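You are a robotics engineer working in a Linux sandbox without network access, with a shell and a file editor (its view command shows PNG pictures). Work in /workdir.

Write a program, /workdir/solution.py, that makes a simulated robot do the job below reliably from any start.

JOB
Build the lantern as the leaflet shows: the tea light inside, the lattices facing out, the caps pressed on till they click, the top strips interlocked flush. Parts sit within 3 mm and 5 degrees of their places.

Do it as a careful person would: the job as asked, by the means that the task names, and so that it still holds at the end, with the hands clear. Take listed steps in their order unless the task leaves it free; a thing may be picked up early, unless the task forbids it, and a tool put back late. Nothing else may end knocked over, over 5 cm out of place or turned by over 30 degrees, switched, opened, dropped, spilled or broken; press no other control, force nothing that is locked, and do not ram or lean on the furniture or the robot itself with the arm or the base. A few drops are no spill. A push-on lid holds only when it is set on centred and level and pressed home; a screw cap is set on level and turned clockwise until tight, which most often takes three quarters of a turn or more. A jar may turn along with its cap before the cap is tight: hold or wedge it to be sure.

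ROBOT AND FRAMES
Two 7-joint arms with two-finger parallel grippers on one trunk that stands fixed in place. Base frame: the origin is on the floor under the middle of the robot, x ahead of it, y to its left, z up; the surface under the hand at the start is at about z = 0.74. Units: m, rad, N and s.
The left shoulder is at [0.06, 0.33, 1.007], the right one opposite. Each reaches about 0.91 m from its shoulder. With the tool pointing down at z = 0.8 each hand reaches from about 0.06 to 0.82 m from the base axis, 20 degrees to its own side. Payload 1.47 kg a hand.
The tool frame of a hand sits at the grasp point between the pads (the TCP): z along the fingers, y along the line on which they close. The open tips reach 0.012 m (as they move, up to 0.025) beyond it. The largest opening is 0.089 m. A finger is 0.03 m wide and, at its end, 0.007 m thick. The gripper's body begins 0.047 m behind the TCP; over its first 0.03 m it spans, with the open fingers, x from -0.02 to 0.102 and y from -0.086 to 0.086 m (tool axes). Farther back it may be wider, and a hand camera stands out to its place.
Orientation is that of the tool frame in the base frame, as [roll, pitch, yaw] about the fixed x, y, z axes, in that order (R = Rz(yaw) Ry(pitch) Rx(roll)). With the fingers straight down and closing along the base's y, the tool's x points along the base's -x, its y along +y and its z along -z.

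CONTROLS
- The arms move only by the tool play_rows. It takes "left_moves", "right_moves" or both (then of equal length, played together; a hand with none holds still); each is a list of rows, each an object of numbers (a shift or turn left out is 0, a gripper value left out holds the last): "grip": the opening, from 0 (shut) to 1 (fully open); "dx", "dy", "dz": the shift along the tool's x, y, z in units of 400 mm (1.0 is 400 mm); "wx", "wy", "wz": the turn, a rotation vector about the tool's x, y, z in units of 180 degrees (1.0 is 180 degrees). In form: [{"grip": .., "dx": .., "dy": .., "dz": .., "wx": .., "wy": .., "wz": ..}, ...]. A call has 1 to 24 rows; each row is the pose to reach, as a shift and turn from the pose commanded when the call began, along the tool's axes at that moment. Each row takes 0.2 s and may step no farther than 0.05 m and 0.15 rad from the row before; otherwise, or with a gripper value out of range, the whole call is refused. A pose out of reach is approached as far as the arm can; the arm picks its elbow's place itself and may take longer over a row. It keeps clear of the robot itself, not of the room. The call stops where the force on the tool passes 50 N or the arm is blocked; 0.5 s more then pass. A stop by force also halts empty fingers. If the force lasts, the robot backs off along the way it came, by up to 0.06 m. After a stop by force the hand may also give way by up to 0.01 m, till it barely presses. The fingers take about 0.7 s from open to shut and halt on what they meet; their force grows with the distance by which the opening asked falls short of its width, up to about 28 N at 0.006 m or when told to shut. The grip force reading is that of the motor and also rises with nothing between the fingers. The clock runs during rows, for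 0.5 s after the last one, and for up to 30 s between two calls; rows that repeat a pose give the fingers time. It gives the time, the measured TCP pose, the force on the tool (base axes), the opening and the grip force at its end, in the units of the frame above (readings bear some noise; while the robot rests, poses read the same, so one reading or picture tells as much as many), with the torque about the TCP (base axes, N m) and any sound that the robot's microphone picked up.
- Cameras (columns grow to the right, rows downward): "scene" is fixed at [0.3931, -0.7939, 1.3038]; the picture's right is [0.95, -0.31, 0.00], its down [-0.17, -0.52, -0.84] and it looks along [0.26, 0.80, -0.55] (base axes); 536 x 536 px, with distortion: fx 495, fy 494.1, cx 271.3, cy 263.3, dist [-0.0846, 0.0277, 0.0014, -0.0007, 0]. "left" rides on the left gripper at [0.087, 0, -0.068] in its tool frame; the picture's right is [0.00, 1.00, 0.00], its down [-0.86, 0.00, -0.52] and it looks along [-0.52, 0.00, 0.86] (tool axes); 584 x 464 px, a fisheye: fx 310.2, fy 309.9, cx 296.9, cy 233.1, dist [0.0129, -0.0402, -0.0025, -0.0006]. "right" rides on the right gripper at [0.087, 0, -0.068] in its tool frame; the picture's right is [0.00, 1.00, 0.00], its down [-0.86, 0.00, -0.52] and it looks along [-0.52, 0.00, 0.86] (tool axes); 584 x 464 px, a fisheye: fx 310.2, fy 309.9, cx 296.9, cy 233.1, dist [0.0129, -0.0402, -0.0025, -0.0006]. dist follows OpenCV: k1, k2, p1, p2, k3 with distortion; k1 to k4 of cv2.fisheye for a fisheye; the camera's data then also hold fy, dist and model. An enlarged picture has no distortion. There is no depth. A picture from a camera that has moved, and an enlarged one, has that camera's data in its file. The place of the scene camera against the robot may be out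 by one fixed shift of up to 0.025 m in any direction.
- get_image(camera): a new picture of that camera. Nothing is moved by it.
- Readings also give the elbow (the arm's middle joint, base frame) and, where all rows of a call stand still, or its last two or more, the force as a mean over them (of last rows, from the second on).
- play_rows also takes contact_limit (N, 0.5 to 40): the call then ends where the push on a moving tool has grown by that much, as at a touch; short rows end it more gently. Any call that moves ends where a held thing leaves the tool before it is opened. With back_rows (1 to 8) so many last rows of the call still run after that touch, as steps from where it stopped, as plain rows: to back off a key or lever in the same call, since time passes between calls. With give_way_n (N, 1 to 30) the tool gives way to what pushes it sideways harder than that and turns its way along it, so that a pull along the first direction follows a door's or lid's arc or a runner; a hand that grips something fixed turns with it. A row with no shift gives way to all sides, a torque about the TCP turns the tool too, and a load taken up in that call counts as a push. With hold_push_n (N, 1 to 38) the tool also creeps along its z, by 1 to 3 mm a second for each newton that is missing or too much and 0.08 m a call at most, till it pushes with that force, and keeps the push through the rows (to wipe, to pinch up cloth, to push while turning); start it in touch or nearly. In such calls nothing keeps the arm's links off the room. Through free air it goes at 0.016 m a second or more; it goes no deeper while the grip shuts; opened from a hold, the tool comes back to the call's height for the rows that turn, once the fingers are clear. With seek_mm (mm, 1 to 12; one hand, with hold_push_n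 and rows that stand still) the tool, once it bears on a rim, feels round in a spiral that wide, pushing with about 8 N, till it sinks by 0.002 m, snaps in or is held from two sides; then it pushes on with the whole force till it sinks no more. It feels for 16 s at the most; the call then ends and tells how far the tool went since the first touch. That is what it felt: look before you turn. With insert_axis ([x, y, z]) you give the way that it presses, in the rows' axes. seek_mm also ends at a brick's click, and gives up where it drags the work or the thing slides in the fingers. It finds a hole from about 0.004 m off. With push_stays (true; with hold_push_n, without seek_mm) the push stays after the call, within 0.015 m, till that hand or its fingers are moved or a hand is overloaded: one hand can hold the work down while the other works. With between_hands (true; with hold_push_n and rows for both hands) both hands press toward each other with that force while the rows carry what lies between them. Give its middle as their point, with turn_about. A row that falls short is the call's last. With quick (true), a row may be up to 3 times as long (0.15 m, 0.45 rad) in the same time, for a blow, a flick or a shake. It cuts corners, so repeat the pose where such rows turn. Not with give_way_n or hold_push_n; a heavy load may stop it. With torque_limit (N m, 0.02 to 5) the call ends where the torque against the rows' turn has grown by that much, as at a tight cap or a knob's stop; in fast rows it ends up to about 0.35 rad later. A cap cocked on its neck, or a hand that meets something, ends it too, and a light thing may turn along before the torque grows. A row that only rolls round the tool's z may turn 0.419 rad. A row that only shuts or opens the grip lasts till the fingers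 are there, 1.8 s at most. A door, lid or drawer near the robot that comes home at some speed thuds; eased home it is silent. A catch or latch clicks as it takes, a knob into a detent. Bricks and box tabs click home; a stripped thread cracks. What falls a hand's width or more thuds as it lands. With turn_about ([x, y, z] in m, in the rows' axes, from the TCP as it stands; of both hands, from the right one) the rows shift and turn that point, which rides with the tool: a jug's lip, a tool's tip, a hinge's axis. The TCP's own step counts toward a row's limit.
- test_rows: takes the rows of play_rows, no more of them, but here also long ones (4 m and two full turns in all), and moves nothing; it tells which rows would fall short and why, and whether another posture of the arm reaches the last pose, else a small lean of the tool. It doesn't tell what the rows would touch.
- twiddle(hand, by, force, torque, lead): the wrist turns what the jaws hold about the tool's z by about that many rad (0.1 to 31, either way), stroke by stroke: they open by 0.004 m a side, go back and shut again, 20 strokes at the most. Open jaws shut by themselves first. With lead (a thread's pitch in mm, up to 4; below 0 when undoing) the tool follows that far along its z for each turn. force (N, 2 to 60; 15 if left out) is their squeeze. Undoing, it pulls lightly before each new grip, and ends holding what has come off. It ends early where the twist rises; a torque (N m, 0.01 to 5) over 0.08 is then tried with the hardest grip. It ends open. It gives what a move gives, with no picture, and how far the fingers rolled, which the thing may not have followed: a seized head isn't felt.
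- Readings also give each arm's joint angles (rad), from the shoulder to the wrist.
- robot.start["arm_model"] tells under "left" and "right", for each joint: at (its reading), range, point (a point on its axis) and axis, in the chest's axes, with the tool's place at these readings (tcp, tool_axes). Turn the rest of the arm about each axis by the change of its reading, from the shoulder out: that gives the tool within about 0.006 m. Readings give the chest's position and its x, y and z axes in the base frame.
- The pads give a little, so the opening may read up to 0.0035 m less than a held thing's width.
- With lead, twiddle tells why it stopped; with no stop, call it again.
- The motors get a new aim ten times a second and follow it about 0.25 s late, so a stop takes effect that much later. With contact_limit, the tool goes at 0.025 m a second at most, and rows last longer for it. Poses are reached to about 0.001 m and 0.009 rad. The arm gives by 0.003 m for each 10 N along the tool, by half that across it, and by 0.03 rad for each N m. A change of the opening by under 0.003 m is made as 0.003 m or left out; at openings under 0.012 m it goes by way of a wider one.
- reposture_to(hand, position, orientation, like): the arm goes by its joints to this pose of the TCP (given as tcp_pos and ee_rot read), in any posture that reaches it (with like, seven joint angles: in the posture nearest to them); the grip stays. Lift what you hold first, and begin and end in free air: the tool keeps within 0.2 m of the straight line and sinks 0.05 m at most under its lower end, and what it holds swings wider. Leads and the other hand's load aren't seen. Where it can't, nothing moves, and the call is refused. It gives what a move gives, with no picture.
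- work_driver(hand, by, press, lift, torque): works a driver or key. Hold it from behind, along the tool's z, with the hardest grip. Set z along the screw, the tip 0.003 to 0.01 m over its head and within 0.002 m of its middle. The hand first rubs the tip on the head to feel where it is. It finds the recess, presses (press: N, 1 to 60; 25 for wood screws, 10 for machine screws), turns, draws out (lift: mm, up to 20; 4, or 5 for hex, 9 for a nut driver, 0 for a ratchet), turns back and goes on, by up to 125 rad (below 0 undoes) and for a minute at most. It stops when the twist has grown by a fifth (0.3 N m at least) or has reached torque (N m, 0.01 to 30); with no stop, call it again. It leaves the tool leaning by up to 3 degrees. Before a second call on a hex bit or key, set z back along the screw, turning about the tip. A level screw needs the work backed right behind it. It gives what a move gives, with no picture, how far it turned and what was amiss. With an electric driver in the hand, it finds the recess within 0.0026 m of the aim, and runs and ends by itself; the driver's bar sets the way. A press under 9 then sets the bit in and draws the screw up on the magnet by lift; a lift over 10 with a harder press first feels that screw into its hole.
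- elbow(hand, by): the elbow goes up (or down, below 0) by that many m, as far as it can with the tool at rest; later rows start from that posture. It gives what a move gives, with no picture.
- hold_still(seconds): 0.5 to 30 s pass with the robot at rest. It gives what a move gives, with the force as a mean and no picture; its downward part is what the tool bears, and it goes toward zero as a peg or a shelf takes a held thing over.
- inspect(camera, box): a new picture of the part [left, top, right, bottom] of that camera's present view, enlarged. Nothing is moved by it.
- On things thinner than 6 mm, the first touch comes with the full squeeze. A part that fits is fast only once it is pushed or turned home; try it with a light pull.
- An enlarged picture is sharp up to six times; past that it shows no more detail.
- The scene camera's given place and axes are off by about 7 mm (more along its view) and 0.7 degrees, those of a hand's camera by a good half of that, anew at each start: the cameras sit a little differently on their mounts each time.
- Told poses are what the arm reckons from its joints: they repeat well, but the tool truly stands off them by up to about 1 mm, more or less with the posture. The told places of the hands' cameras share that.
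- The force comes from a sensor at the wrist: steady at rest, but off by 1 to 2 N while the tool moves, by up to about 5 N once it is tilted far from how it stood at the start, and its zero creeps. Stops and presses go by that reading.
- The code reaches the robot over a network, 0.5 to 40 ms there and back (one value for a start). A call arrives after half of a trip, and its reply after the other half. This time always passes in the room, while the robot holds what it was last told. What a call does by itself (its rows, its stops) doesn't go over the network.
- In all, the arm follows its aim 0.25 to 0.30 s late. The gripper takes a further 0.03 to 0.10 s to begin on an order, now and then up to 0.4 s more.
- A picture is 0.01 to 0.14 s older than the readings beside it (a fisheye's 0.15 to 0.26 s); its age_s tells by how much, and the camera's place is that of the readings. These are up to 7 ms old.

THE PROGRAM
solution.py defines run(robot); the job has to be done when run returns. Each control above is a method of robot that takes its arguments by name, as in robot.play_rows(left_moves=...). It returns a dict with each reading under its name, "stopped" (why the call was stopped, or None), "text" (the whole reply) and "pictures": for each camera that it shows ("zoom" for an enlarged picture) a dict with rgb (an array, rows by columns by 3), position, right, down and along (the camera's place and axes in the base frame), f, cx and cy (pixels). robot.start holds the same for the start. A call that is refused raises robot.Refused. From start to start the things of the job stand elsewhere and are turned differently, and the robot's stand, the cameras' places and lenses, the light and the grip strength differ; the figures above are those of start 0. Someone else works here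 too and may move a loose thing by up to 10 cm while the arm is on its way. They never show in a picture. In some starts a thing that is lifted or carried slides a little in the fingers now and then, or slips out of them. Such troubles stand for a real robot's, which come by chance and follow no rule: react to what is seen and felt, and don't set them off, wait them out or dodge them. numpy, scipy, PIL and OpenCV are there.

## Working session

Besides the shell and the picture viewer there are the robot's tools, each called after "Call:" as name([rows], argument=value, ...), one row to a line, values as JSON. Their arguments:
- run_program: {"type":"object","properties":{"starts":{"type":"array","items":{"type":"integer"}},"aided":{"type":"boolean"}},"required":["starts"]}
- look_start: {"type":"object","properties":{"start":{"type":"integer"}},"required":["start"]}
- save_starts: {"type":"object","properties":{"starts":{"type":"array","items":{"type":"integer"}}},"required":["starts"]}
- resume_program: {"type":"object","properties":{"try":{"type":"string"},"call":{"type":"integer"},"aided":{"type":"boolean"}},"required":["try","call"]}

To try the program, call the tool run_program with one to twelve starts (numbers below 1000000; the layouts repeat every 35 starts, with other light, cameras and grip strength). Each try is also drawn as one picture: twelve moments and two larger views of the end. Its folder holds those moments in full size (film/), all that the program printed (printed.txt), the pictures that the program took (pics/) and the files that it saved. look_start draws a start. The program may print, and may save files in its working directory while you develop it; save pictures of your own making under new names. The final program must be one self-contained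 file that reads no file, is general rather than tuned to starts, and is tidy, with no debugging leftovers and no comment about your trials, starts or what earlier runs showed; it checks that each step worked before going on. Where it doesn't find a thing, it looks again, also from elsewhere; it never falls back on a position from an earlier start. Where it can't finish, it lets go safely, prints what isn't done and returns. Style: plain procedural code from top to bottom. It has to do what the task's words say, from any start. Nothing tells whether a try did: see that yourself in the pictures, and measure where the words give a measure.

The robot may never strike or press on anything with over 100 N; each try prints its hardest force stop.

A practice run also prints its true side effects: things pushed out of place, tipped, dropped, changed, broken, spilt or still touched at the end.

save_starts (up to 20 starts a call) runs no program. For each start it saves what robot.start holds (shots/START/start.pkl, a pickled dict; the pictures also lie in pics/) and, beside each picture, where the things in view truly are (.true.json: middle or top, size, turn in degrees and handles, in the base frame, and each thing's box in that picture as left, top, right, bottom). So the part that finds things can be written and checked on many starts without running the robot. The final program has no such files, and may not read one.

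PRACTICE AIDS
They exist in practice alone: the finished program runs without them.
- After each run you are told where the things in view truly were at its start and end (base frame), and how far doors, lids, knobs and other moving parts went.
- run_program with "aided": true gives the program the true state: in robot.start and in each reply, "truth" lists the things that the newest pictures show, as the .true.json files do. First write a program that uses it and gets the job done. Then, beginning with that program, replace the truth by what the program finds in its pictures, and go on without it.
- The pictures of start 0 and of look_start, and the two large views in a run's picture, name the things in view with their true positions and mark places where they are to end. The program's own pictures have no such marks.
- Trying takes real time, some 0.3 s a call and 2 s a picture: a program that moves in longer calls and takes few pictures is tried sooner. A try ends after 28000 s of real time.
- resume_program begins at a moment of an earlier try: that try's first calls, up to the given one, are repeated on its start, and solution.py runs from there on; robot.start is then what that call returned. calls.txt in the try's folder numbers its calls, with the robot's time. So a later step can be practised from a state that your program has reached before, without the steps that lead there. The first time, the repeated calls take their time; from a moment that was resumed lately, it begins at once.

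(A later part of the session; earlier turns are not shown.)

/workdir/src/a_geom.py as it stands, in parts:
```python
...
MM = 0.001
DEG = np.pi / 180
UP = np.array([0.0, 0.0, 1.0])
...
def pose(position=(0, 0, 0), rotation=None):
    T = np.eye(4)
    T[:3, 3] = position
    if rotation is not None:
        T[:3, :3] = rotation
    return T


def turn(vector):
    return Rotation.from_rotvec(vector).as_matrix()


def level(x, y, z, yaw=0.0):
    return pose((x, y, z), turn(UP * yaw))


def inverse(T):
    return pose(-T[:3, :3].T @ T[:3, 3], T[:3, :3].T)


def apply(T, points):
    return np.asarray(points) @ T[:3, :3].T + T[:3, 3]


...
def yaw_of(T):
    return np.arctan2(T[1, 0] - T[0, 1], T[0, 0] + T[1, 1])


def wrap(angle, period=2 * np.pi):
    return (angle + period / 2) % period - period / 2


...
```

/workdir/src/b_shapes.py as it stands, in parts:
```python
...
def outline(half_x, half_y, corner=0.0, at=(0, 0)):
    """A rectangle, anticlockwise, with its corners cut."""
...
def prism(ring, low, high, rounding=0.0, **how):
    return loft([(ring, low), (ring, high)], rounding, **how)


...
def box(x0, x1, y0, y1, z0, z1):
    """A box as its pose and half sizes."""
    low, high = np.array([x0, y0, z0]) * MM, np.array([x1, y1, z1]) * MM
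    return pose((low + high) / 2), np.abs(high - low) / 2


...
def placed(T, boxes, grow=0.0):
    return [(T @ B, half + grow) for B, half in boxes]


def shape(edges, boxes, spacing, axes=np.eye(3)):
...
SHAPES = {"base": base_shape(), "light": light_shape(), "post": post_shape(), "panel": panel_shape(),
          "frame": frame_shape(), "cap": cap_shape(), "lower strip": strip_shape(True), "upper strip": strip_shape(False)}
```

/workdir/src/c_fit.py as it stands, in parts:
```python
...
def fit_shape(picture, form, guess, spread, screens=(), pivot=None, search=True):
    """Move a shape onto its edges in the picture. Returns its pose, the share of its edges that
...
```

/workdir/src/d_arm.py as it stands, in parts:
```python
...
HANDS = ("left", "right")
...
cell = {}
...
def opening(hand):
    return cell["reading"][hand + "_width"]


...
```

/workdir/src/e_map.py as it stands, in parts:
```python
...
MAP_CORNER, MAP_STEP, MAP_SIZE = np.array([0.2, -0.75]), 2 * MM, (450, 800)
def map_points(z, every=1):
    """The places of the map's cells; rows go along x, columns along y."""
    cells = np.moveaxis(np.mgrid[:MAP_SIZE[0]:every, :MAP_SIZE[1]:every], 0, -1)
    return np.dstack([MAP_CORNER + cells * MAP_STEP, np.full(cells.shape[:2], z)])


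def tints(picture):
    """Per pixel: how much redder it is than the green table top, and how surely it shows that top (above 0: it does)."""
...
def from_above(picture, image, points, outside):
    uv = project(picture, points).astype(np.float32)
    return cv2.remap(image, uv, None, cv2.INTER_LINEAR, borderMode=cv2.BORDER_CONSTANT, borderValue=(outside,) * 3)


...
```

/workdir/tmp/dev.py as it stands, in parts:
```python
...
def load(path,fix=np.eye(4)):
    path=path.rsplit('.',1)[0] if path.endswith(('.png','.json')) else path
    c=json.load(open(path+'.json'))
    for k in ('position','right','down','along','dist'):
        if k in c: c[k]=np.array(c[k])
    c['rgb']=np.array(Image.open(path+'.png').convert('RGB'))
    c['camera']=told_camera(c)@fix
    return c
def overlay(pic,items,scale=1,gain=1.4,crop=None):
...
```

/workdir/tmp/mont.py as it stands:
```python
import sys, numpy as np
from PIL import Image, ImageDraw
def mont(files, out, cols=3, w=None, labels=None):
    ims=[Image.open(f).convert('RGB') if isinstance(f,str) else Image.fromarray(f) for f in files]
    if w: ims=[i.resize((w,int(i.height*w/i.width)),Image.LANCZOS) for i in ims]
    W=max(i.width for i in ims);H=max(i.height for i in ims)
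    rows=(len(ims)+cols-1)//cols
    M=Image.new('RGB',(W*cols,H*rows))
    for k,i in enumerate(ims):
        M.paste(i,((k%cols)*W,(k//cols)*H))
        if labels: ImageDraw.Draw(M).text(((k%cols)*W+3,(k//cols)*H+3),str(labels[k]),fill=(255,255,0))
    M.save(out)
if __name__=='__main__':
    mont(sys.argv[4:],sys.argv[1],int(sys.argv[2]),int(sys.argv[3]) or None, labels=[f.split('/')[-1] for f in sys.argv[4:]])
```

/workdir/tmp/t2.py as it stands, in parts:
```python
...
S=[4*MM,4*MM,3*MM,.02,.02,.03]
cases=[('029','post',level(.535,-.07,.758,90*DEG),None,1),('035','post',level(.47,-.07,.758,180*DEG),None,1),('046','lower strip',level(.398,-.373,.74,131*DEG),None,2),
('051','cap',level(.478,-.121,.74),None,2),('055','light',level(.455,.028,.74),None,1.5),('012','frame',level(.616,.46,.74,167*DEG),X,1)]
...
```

View /workdir/tmp/m.png

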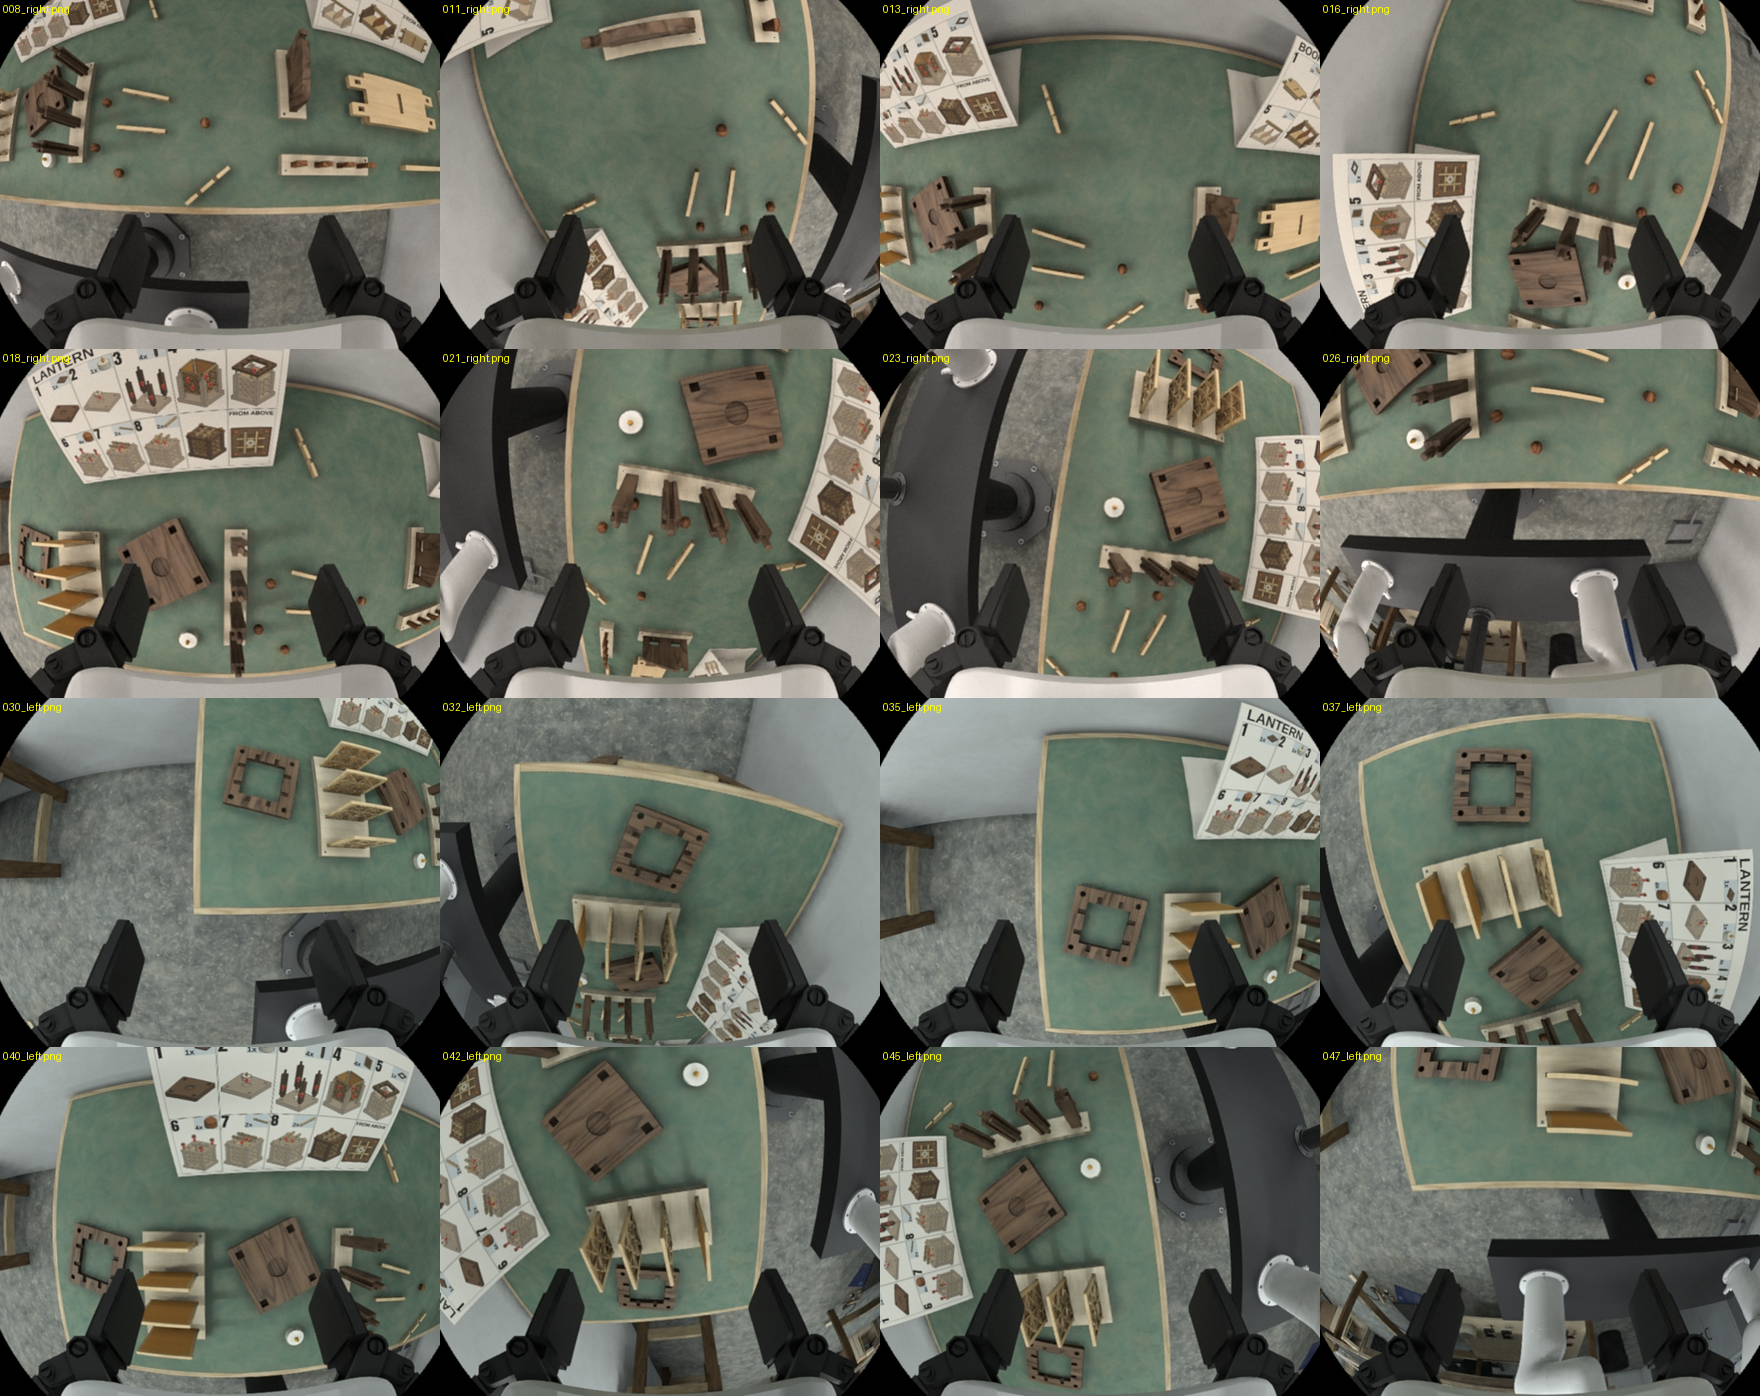

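```bash
cd /workdir; cat > tmp/t6.py <<'E'
exec(open('tmp/dev.py').read())
cal=pickle.load(open('tmp/cal008.pkl','rb'))
def survey_pics(s):
    ps=[]
    for h in HANDS:
        ps+=[load(f,cal[s,h][0]) for f in sorted(glob.glob(f'runs/008_start{s}/pics/*{h}.png')) if '000_' not in f]
    return ps,np.mean([cal[s,h][1] for h in HANDS])
if __name__=='__main__':
  ims=[]
  for s in (0,2,3,4,5,7,11,13,21,26,28,34):
    ps,z=survey_pics(s)
    P=map_points(z+0.007)
    b=np.array([from_above(p,tints(p)[...,1],P,-1) for p in ps])
    b.sort(0)
    ims.append(np.clip((b[-1][::-1,::-1]+0.05)*2000,0,255).astype(np.uint8))
  mont(ims,'tmp/m.png',3,640,labels=(0,2,3,4,5,7,11,13,21,26,28,34))
E
python3 tmp/t6.py
```

```text
(no output)
```

View /workdir/tmp/m.png

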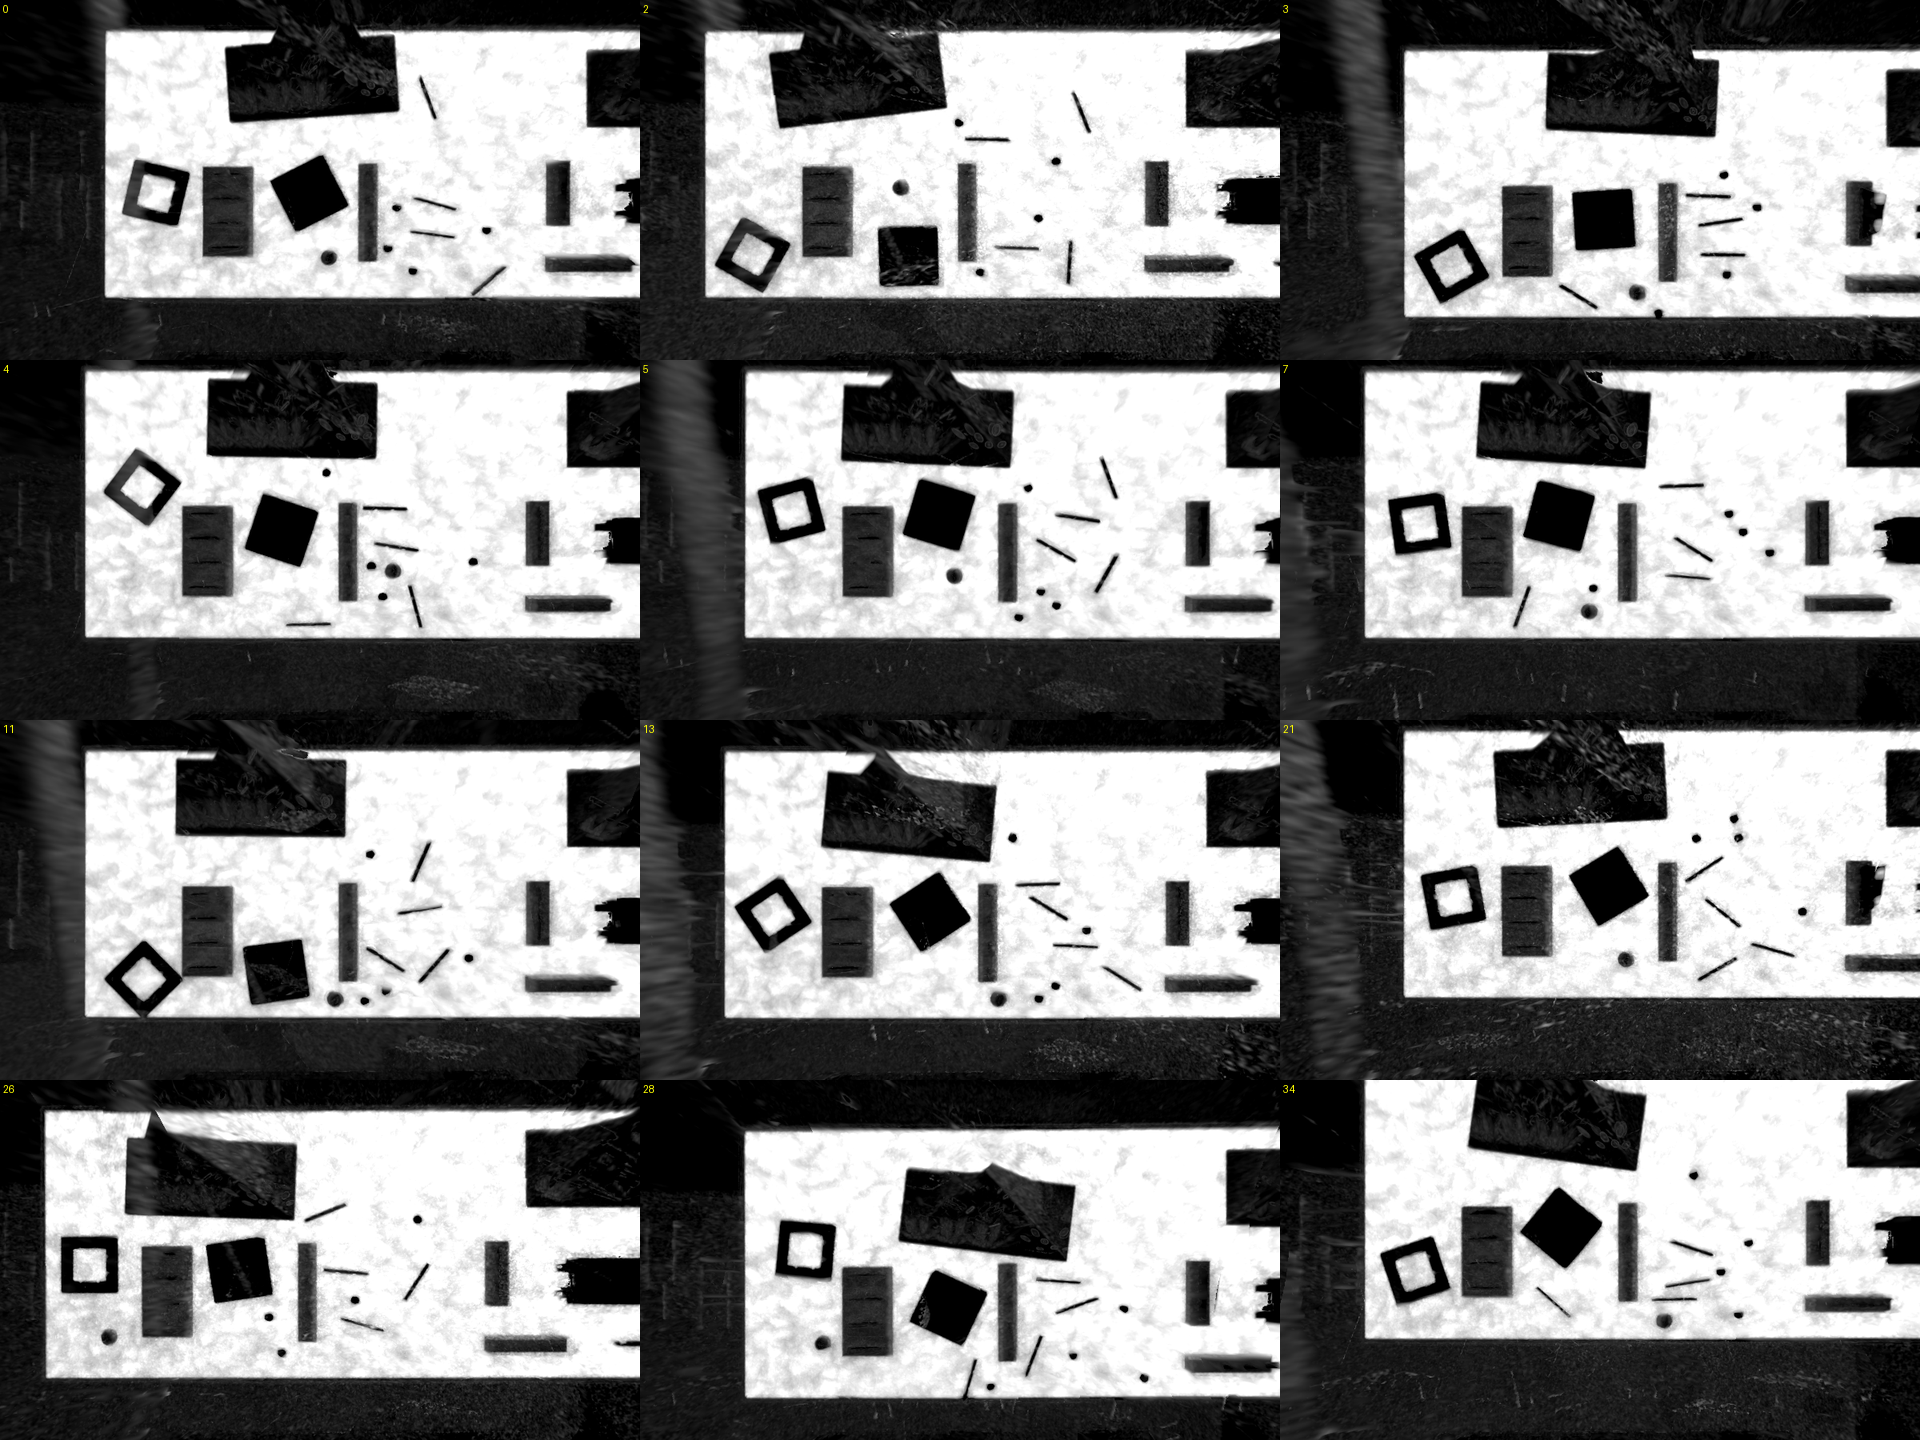

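```bash
cd /workdir; sed -i '/calibrate.state = state/d' src/e_map.py; cat > src/f_find.py <<'E'


def occupancy(pictures, z):
    """A map at that height: 1 where no picture shows bare table through the cell, -1 where one does."""
    points = map_points(z)
    bare = np.max([from_above(picture, tints(picture)[..., 1], points, -1) for picture in pictures], axis=0)
    return np.clip((0.022 - bare) / 0.02, -1, 1).astype(np.float32)


def table_area(occupied):
    """The cells of the green top."""
    labels, _ = ndimage.label(ndimage.binary_opening(occupied < 0, iterations=2))
    largest = labels == np.argmax(np.bincount(labels.ravel())[1:]) + 1
    hull = cv2.convexHull(cv2.findNonZero(largest.astype(np.uint8)))
    return ndimage.binary_erosion(cv2.fillConvexPoly(np.zeros(MAP_SIZE, np.uint8), hull, 1), border_value=1)


def outside_by(footprint, x, y):
    """How far points lie outside a footprint (half length, half width or None if round, half opening), in mm."""
    length, width, hole = footprint
    distance = np.hypot(x, y) - length if width is None else np.maximum(abs(x) - length, abs(y) - width)
    return np.maximum(distance, hole - np.maximum(abs(x), abs(y))) if hole else distance


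def footprint_cells(footprint, T, margin):
    local = apply(inverse(T), map_points(T[2, 3])) / MM
    return outside_by(footprint, local[..., 0], local[..., 1]) < margin


def match_footprint(occupied, footprint):
    """The best place for a footprint in the map: its score (1 at most) and its pose on the table."""
    reach = int((np.hypot(footprint[0], footprint[1] or 0) + 10) * MM / MAP_STEP)
    x, y = np.mgrid[-reach:reach + 1, -reach:reach + 1] * MAP_STEP / MM
    period = np.pi / 2 if footprint[0] == footprint[1] else np.pi

    def best_at(yaw):
        distance = outside_by(footprint, x * np.cos(yaw) + y * np.sin(yaw), y * np.cos(yaw) - x * np.sin(yaw))
        solid, rim = np.clip(-distance / 2, 0, 1), np.clip(np.minimum(distance, 9 - distance) / 2, 0, 1)
        scores = cv2.filter2D(occupied, -1, (solid / solid.sum() - rim / rim.sum()) / 2, borderType=cv2.BORDER_CONSTANT)
        at = np.unravel_index(np.argmax(scores), scores.shape)
        return scores[at], yaw, at

    score, yaw, at = best_at(0.0)
    if footprint[1] is not None:
        score, yaw, at = max(best_at(a) for a in np.arange(0, period, 3 * DEG))
        score, yaw, at = max(best_at(yaw + a * DEG) for a in (-1.5, -0.75, 0, 0.75, 1.5))
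    return score, level(*(MAP_CORNER + np.array(at) * MAP_STEP), cell["table"], wrap(yaw, period))
E
cat > tmp/t7.py <<'E'
__name__='x'
exec(open('tmp/t6.py').read())
FP={'leaflet':(95,210,0),'panel rack':(110,60,0),'base':(74,74,0),'frame':(70,70,42),'post rack':(120,22.5,0)}
def leaflet(w,h): return shape(prism(outline(1,w/2),0,h),[box(-1,1,-w/2,w/2,0,h)],6)
ims=[]
for s in (0,2,3,4,5,7,11,13,21,26,28,34):
    ps,z=survey_pics(s); cell['table']=z
    t=time.time()
    occ=occupancy(ps,z+0.007); area=table_area(occ); occ*=area
    out=[]
    for n,fp in FP.items():
        sc,T=match_footprint(occ,fp); 
        m=footprint_cells(fp,T,8)&(occ>0); pts=map_points(z)[m]; l=apply(inverse(T),pts)
        occ[footprint_cells(fp,T,4)]=0
        out.append(f"{n} {sc:.2f} {T[0,3]*1000:.0f} {T[1,3]*1000:.0f} {yaw_of(T)/DEG:.1f}"+(f" [{np.ptp(np.percentile(l[:,0],[1,99]))*1020:.0f} {np.ptp(np.percentile(l[:,1],[1,99]))*1020:.0f}]" if 'rack' in n else ''))
        if n=='leaflet':
            G=T@pose((-0.095,0,0),turn((0,30*DEG,0)))
            for k in (4,12):
                F,m,I=fit_shape(ps[k],leaflet(420,297),G,[4*MM,4*MM,2*MM,0.003,0.08,0.01])
                out.append(f"lean {np.arccos(F[2,2])/DEG:.1f} m {m:.2f}")
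            if s in (0,3,26,34): ims.append(overlay(ps[12],[(leaflet(420,297),F)]))
    print(s,' | '.join(out),round(time.time()-t,1))
mont(ims,'tmp/m.png',4,480)
E
python3 tmp/t7.py
```

```text
0 leaflet 0.67 900 68 3.7 | lean 30.0 m 0.93 | lean 29.3 m 0.97 | panel rack 0.69 570 280 0.0 [226 129] | base 0.91 616 76 27.0 | frame 0.83 616 458 -13.5 | post rack 0.85 568 -70 0.0 [245 47] 4.8
2 leaflet 0.64 896 304 6.7 | lean 29.2 m 0.97 | lean 30.1 m 0.87 | panel rack 0.69 568 382 0.0 [226 126] | base 0.90 458 178 1.5 | frame 0.79 462 568 -30.0 | post rack 0.90 566 32 0.0 [245 47] 5.1
3 leaflet 0.58 860 -32 -2.3 | lean 30.7 m 0.99 | lean 30.3 m 1.00 | panel rack 0.63 518 232 0.0 [228 126] | base 0.86 550 40 3.8 | frame 0.83 434 420 29.3 | post rack 0.85 518 -120 0.0 [245 47] 5.3
4 leaflet 0.69 950 118 -0.8 | lean 29.4 m 1.00 | lean 29.7 m 0.92 | panel rack 0.61 918 -628 0.0 [194 129] | base 0.91 674 144 -18.0 | frame 0.84 780 492 -37.5 | post rack 0.89 618 -20 0.0 [247 47] 4.9
5 leaflet 0.67 932 130 -2.3 | lean 29.6 m 1.00 | lean 29.5 m 0.88 | panel rack 0.62 918 -676 0.0 [196 131] | base 0.86 712 100 -16.5 | frame 0.85 722 470 15.0 | post rack 0.85 488 -622 -90.0 [218 41] 4.6
7 leaflet 0.65 936 140 -3.8 | lean 29.6 m 1.00 | lean 29.6 m 0.88 | panel rack 0.62 918 -626 0.0 [194 129] | base 0.83 708 152 -15.0 | frame 0.84 690 500 8.3 | post rack 0.87 618 -20 0.0 [245 47] 5.2
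11 leaflet 0.66 902 196 -0.8 | lean 29.7 m 1.00 | lean 30.3 m 0.91 | panel rack 0.62 870 -628 0.0 [196 129] | base 0.88 468 158 8.3 | frame 0.75 450 490 44.2 | post rack 0.86 568 -22 0.0 [247 47] 4.7
13 leaflet 0.72 856 176 -4.5 | lean 30.4 m 1.00 | lean 32.8 m 0.89 | panel rack 0.62 868 -626 0.0 [194 129] | base 0.87 618 124 33.0 | frame 0.82 612 516 33.8 | post rack 0.88 566 -20 0.0 [247 47] 4.8
21 leaflet 0.64 934 98 3.0 | lean 29.6 m 1.00 | lean 29.2 m 0.95 | panel rack 0.64 622 232 0.0 [226 126] | base 0.92 684 26 30.7 | frame 0.84 654 416 10.5 | post rack 0.87 618 -120 0.0 [247 47] 4.8
26 leaflet 0.72 850 322 -1.5 | lean 30.4 m 0.99 | lean 31.0 m 0.98 | panel rack 0.76 596 -652 -90.0 [200 118] | base 0.91 624 250 8.3 | frame 0.83 636 624 0.0 | post rack 0.89 566 80 0.0 [245 47] 4.7
28 leaflet 0.78 764 -18 -6.7 | lean 30.9 m 1.00 | lean 30.3 m 1.00 | panel rack 0.71 520 282 0.0 [224 126] | base 0.93 530 78 -24.8 | frame 0.88 674 434 -5.2 | post rack 0.87 518 -70 0.0 [245 49] 4.5
34 leaflet 0.67 994 156 -7.5 | lean 29.3 m 1.00 | lean 29.7 m 0.96 | panel rack 0.61 972 -628 0.0 [194 129] | base 0.87 728 144 -39.7 | frame 0.86 620 510 18.8 | post rack 0.85 668 -20 0.0 [245 47] 4.6
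```

View /workdir/tmp/m.png

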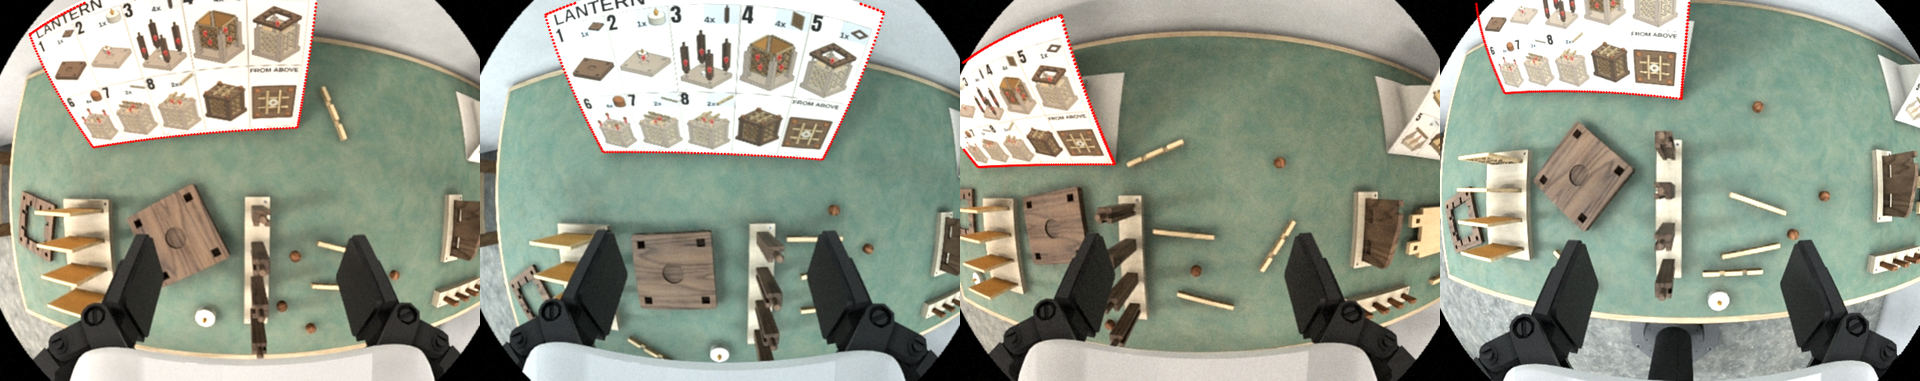

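```bash
cd /workdir; cat >> src/f_find.py <<'E'


def take_footprint(occupied, name, least):
    """Find one such thing in the map and strike it out there. Returns its pose, or None."""
    score, T = match_footprint(occupied, FOOTPRINTS[name])
    cell.setdefault("scores", []).append((name, round(float(score), 2)))
    if score < least:
        return None
    occupied[footprint_cells(FOOTPRINTS[name], T, 4) & (occupied > -0.5)] = 0
    return T


def take_strangers(occupied, pictures):
    """Boxes round the broad things that are left in the map, as high as the pictures allow them to be."""
    labels, count = ndimage.label(ndimage.binary_opening(occupied > 0, np.ones((11, 11))))
    boxes = []
    for cells in (labels == k + 1 for k in range(count)):
        if cells.sum() * (MAP_STEP / MM) ** 2 < 2500:
            continue
        cells = ndimage.binary_dilation(cells, np.ones((3, 3)), iterations=15, mask=occupied > 0)
        points, height = map_points(cell["table"])[cells][::7], 0.02
        while height < 0.3 and np.mean(np.max([from_above(picture, tints(picture)[..., 1], (points + UP * height)[None], -1)
                                               for picture in pictures], axis=0) < 0.02) > 0.04:
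            height += 0.02
        middle, size, angle = cv2.minAreaRect(points[:, :2].astype(np.float32))
        boxes.append((level(*middle, cell["table"] + height / 2, angle * DEG), np.r_[np.array(size) / 2 + 0.01, height / 2]))
        occupied[ndimage.binary_dilation(cells, iterations=2)] = 0
    return boxes


def leaflet_boxes(T):
    """The leaflet leans back from the front edge of its footprint."""
    sheet = T @ pose((-0.095, 0, 0), turn((0, 30 * DEG, 0)))
    return placed(sheet, [box(-4, 60, -212, 212, 0, 300)]) + placed(T, [box(-20, 97, -212, 212, 0, 120)])


def find_things(pictures):
    """Find the kit's parts, its racks and whatever else stands on the table."""
    occupied = occupancy(pictures, cell["table"] + 7 * MM)
    cell["area"] = table_area(occupied)
    occupied *= cell["area"]
    found = {name: take_footprint(occupied, name, 0.55) for name in ("leaflet", "panel rack", "base", "frame", "post rack")}
    fixtures, parts = take_strangers(occupied, pictures), []
    if found["leaflet"] is not None:
        fixtures += leaflet_boxes(found["leaflet"] @ level(0, 0, 0, 0))
    for kind, pitch, height, yaw in (("post", 65, 18, 0.0), ("panel", 60, 4, -np.pi / 2)):
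        if found[kind + " rack"] is not None:
            length, width, _ = FOOTPRINTS[kind + " rack"]
            fixtures += placed(found[kind + " rack"], [box(-length, length, -width, width, 0, 18)])
            parts += [(kind, found[kind + " rack"] @ level((k - 1.5) * pitch * MM, 0, height * MM, yaw)) for k in range(4)]
    parts += [(kind, found[kind]) for kind in ("base", "frame")]
    for kind, count in (("light", 1), ("strip", 4), ("cap", 4)):
        parts += [(kind, take_footprint(occupied, kind, 0.4)) for _ in range(count + 1)]
    return [dict(kind=kind, pose=T) for kind, T in parts if T is not None], fixtures
E
python3 - <<'E'
s=open('/workdir/src/f_find.py').read()
s=s.replace('''

def occupancy(''','''

# Footprints in mm: half length, half width (None if round) and half the opening.
FOOTPRINTS = {"leaflet": (96, 211, 0), "panel rack": (113, 62, 0), "post rack": (122, 23, 0), "base": (74, 74, 0),
              "frame": (70, 70, 42), "light": (19, None, 0), "strip": (56, 4, 0), "cap": (10, None, 0)}


def occupancy(''',1)
open('/workdir/src/f_find.py','w').write(s)
E
cat > tmp/t7.py <<'E'
__name__='x'
exec(open('tmp/t6.py').read())
def draw_map(ps,parts,fixtures):
    P=map_points(cell['table']+0.007); b=np.max([from_above(p,tints(p)[...,1],P,-1) for p in ps],0)
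    im=np.repeat(np.clip((b+0.05)*1500,0,255).astype(np.uint8)[...,None],3,2)
    def rect(T,h,c):
        pts=apply(T,np.array(list(itertools.product(*[(-a,a) for a in h]))))[:,:2]
        hull=cv2.convexHull(np.round((pts-MAP_CORNER)/MAP_STEP)[:,::-1].astype(np.int32)); cv2.polylines(im,[hull],True,c,1)
    for T,h in fixtures: rect(T,h,(0,0,255))
    for p in parts:
        for T,h in placed(p['pose'],SHAPES[p['kind'].replace('strip','lower strip') if p['kind']=='strip' else p['kind']]['boxes']): rect(T,h,(255,0,0))
    return im[::-1,::-1].copy()
if sys.argv[0].endswith('t7.py'):
  ims=[]
  for s in (0,2,3,4,5,7,11,13,21,26,28,34):
    ps,z=survey_pics(s); cell['table']=z; cell['scores']=[]
    t=time.time(); parts,fix=find_things(ps)
    print(s,round(time.time()-t,1),' '.join(f"{n[:3]}{v}" for n,v in cell['scores']),[round(2*h[2],2) for T,h in fix[:-4]])
    ims.append(draw_map(ps,parts,fix))
  mont(ims,'tmp/m.png',3,640)
E
python3 tmp/t7.py
```

```text
0 9.2 lea0.74 pan0.92 bas0.91 fra0.83 pos0.91 lig0.95 lig0.46 str0.96 str0.94 str0.93 str0.84 str0.48 cap0.94 cap0.93 cap0.92 cap0.88 cap0.46 [np.float64(0.3), np.float64(0.3), np.float64(0.16), np.float64(0.3)]
2 9.3 lea0.69 pan0.93 bas0.9 fra0.79 pos0.94 lig0.92 lig0.46 str0.97 str0.94 str0.92 str0.88 str0.48 cap0.96 cap0.96 cap0.94 cap0.93 cap0.47 [np.float64(0.1), np.float64(0.14), np.float64(0.16), np.float64(0.3), np.float64(0.3)]
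3 8.6 lea0.66 pan0.93 bas0.86 fra0.83 pos0.91 lig0.86 lig0.41 str0.97 str0.95 str0.94 str0.93 str0.47 cap0.94 cap0.93 cap0.74 cap0.55 cap0.5 [np.float64(0.3), np.float64(0.3), np.float64(0.3)]
4 9.0 lea0.76 pan0.87 bas0.91 fra0.84 pos0.94 lig0.93 lig0.45 str0.97 str0.95 str0.94 str0.94 str0.48 cap0.96 cap0.96 cap0.93 cap0.88 cap0.48 [np.float64(0.1), np.float64(0.14), np.float64(0.3), np.float64(0.3)]
5 9.1 lea0.75 pan0.88 bas0.86 fra0.85 pos0.9 lig0.94 lig0.45 str0.95 str0.92 str0.92 str0.85 str0.46 cap0.97 cap0.96 cap0.92 cap0.9 cap0.48 [np.float64(0.14), np.float64(0.16), np.float64(0.3), np.float64(0.3), np.float64(0.3)]
7 9.2 lea0.73 pan0.85 bas0.83 fra0.84 pos0.93 lig0.92 lig0.44 str0.96 str0.96 str0.93 str0.94 str0.48 cap0.98 cap0.94 cap0.94 cap0.91 cap0.47 [np.float64(0.1), np.float64(0.14), np.float64(0.3), np.float64(0.3), np.float64(0.3)]
11 9.1 lea0.74 pan0.83 bas0.88 fra0.76 pos0.92 lig0.91 lig0.43 str0.93 str0.89 str0.88 str0.88 str0.48 cap0.95 cap0.93 cap0.92 cap0.85 cap0.48 [np.float64(0.1), np.float64(0.14), np.float64(0.16), np.float64(0.3)]
13 9.2 lea0.79 pan0.85 bas0.87 fra0.82 pos0.93 lig0.89 lig0.41 str0.96 str0.97 str0.95 str0.94 str0.49 cap0.96 cap0.94 cap0.93 cap0.91 cap0.47 [np.float64(0.12), np.float64(0.16), np.float64(0.16), np.float64(0.3), np.float64(0.3)]
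21 9.7 lea0.72 pan0.91 bas0.92 fra0.84 pos0.93 lig0.94 lig0.45 str0.97 str0.95 str0.95 str0.93 str0.48 cap0.96 cap0.95 cap0.94 cap0.93 cap0.55 [np.float64(0.12), np.float64(0.14), np.float64(0.3), np.float64(0.3)]
26 9.4 lea0.79 pan0.85 bas0.91 fra0.83 pos0.94 lig0.91 lig0.47 str0.94 str0.94 str0.93 str0.83 str0.52 cap0.96 cap0.96 cap0.96 cap0.95 cap0.62 [np.float64(0.1), np.float64(0.14), np.float64(0.16), np.float64(0.3)]
28 9.9 lea0.85 pan0.92 bas0.93 fra0.88 pos0.93 lig0.89 lig0.48 str0.95 str0.95 str0.91 str0.79 str0.49 cap0.95 cap0.95 cap0.92 cap0.91 cap0.51 [np.float64(0.1), np.float64(0.3), np.float64(0.3), np.float64(0.3)]
34 10.2 lea0.73 pan0.87 bas0.87 fra0.86 pos0.91 lig0.91 lig0.43 str0.95 str0.94 str0.93 str0.92 str0.49 cap0.93 cap0.93 cap0.91 cap0.88 cap0.47 [np.float64(0.1), np.float64(0.14), np.float64(0.3), np.float64(0.3)]
```

View /workdir/tmp/m.png

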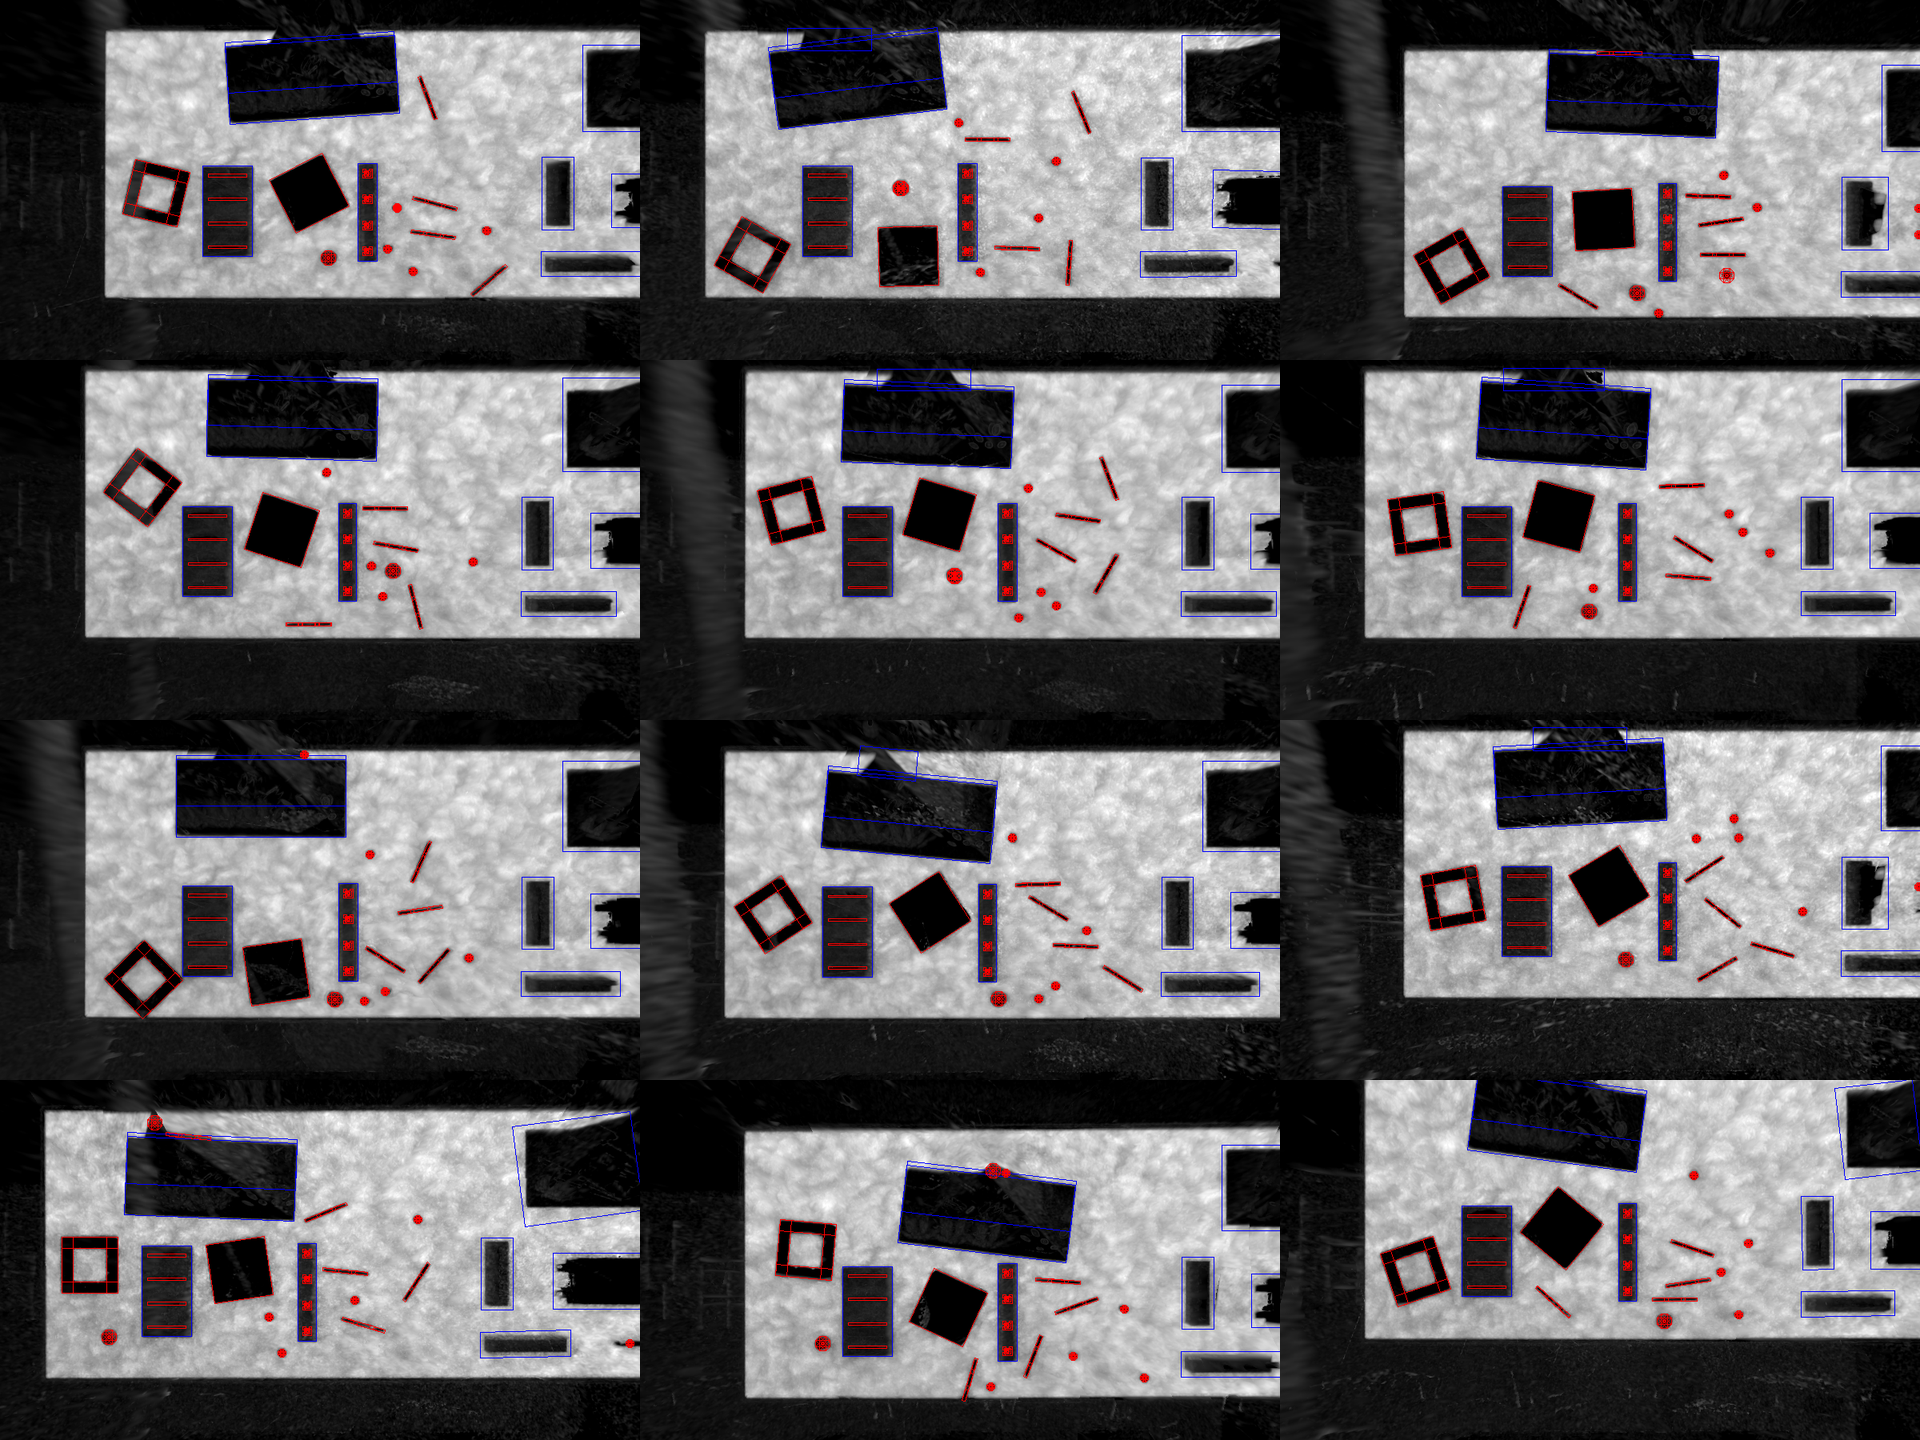

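```bash
cd /workdir; sed -i 's/take_footprint(occupied, kind, 0.4)) for _ in range(count + 1)/take_footprint(occupied, kind, 0.62)) for _ in range(count)/' src/f_find.py; python3 - <<'E'
import pickle,numpy as np
np.set_printoptions(precision=3,suppress=True,linewidth=170)
st=pickle.load(open('shots/0/start.pkl','rb'))
for h in ('left','right'):
    m=st['arm_model'][h]
    for k,v in m.items(): print(h,k,np.array(v).tolist())
E
cat runs/010_start35/calls.txt | head -8; python3 - <<'E'
import pickle
L=pickle.load(open('/workdir/runs/010_start35/log.pkl','rb'))
print(L[3][2]['text']); print(L[3][2].keys())
for n,a,r in L:
    if n=='inspect': print(a,r['text'],r['pictures']); break
E
```

```text
left at [-0.39095, 0.24679, 0.65083, 1.72491, -0.15656, 1.22191, -2.84314]
left range [[-3.05433, 3.05433], [-2.02458, 2.05949], [-3.05433, 3.05433], [-0.05236, 3.15905], [-3.05433, 3.05433], [-1.65806, 3.10669], [-3.05433, 3.05433]]
left point [[0.06, 0.33, 0.0], [0.06, 0.33, 0.0], [0.1262, 0.3573, 0.2841], [0.1757, 0.3433, 0.2739], [0.5119, 0.2523, 0.2291], [0.5119, 0.2523, 0.2291], [0.5846, 0.2297, 0.1322]]
left axis [[0.0, 0.0, -1.0], [-0.381, 0.9246, 0.0], [-0.2258, -0.0931, -0.9697], [0.2401, 0.9594, -0.148], [-0.8983, 0.2774, 0.3409], [0.2945, 0.9556, -0.0015], [-0.0006, 0.0017, 1.0]]
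left slides [False, False, False, False, False, False, False]
left tcp [0.5847, 0.2294, -0.0176]
left tool_axes [[-1.0, 0.0006, -0.0006], [0.0006, 1.0, -0.0017], [0.0006, -0.0017, -1.0]]
right at [1.38562, -0.57526, -0.83165, 2.18341, -0.42167, 1.38666, -2.41763]
right range [[-3.05433, 3.05433], [-2.02458, 2.05949], [-3.05433, 3.05433], [-0.05236, 3.15905], [-3.05433, 3.05433], [-1.65806, 3.10669], [-3.05433, 3.05433]]
right point [[0.06, -0.33, 0.0], [0.06, -0.33, 0.0], [0.0307, -0.4867, 0.2458], [0.0743, -0.4647, 0.2651], [0.3574, -0.257, 0.2721], [0.3574, -0.257, 0.2721], [0.4144, -0.2067, 0.1751]]
right axis [[0.0, 0.0, 1.0], [-0.9829, 0.1841, 0.0], [-0.1002, -0.5347, 0.8391], [-0.5479, 0.7336, 0.4021], [0.7371, 0.6507, -0.1827], [-0.6619, 0.7496, -0.0004], [0.0006, 0.0, -1.0]]
right slides [False, False, False, False, False, False, False]
right tcp [0.4145, -0.2067, 0.0253]
right tool_axes [[-1.0, 0.0007, -0.0006], [0.0007, 1.0, 0.0], [0.0006, 0.0, -1.0]]
1 4.6 s play_rows
2 8.0 s play_rows
3 12.6 s play_rows
4 14.7 s play_rows
5 16.3 s play_rows
6 17.5 s play_rows
7 17.5 s inspect
8 18.7 s play_rows
time_s: 14.7
left_tcp_pos: [0.6052, 0.0771, 1.0004]
left_ee_rot: [3.139, -0.001, -0.002]
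left_contact_force: [0.1, 0.1, -0.1]
left_mean force: [0.68, -0.19, 0.01]
left_moment: [-0.02, 0.01, 0.0]
left_width: 0.0889
left_finger_force: 0.1
left_joint angles: [0.374, 0.443, 0.082, 1.358, -0.033, 1.339, 0.452]
left_elbow: [0.22, 0.263, 1.2491]
right_tcp_pos: [0.3292, -0.6003, 1.1198]
right_ee_rot: [-3.141, 0.002, -0.702]
right_contact_force: [0.2, -0.2, 0.0]
right_mean force: [0.06, -0.11, -0.04]
right_moment: [0.01, 0.02, 0.0]
right_width: 0.0889
right_finger_force: 0.0
right_joint angles: [0.325, -0.52, -0.808, 1.899, -0.368, 1.618, 0.272]
right_elbow: [-0.0359, -0.402, 1.279]
left joints allow a turn about the tool's z of: [3.665, -2.793]
chest position: [-0.0, -0.0001, 1.0072]
chest axes: [[1.0, 0.0, 0.0], [0.0, 1.0, 0.0], [0.0, 0.0, 1.0]]
dict_keys(['stopped', 'text', 'time_s', 'left_tcp_pos', 'left_ee_rot', 'left_contact_force', 'left_mean force', 'left_moment', 'left_width', 'left_finger_force', 'left_joint angles', 'left_elbow', 'right_tcp_pos', 'right_ee_rot', 'right_contact_force', 'right_mean force', 'right_moment', 'right_width', 'right_finger_force', 'right_joint angles', 'right_elbow', "left joints allow a turn about the tool's z of", 'chest position', 'chest axes', 'pictures'])
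{'camera': 'left', 'box': [110, 50, 480, 420]} 1.15 times; it has an f, cx and cy of its own {'zoom': {'position': array([0.6921, 0.0771, 0.9485]), 'right': array([ 7.e-04, -1.e+00,  4.e-03]), 'down': array([-0.8575,  0.0015,  0.5144]), 'along': array([-0.5144, -0.0038, -0.8575]), 'f': 357.3, 'cx': 296.1, 'cy': 287.5, 'age_s': 0.223}}
```

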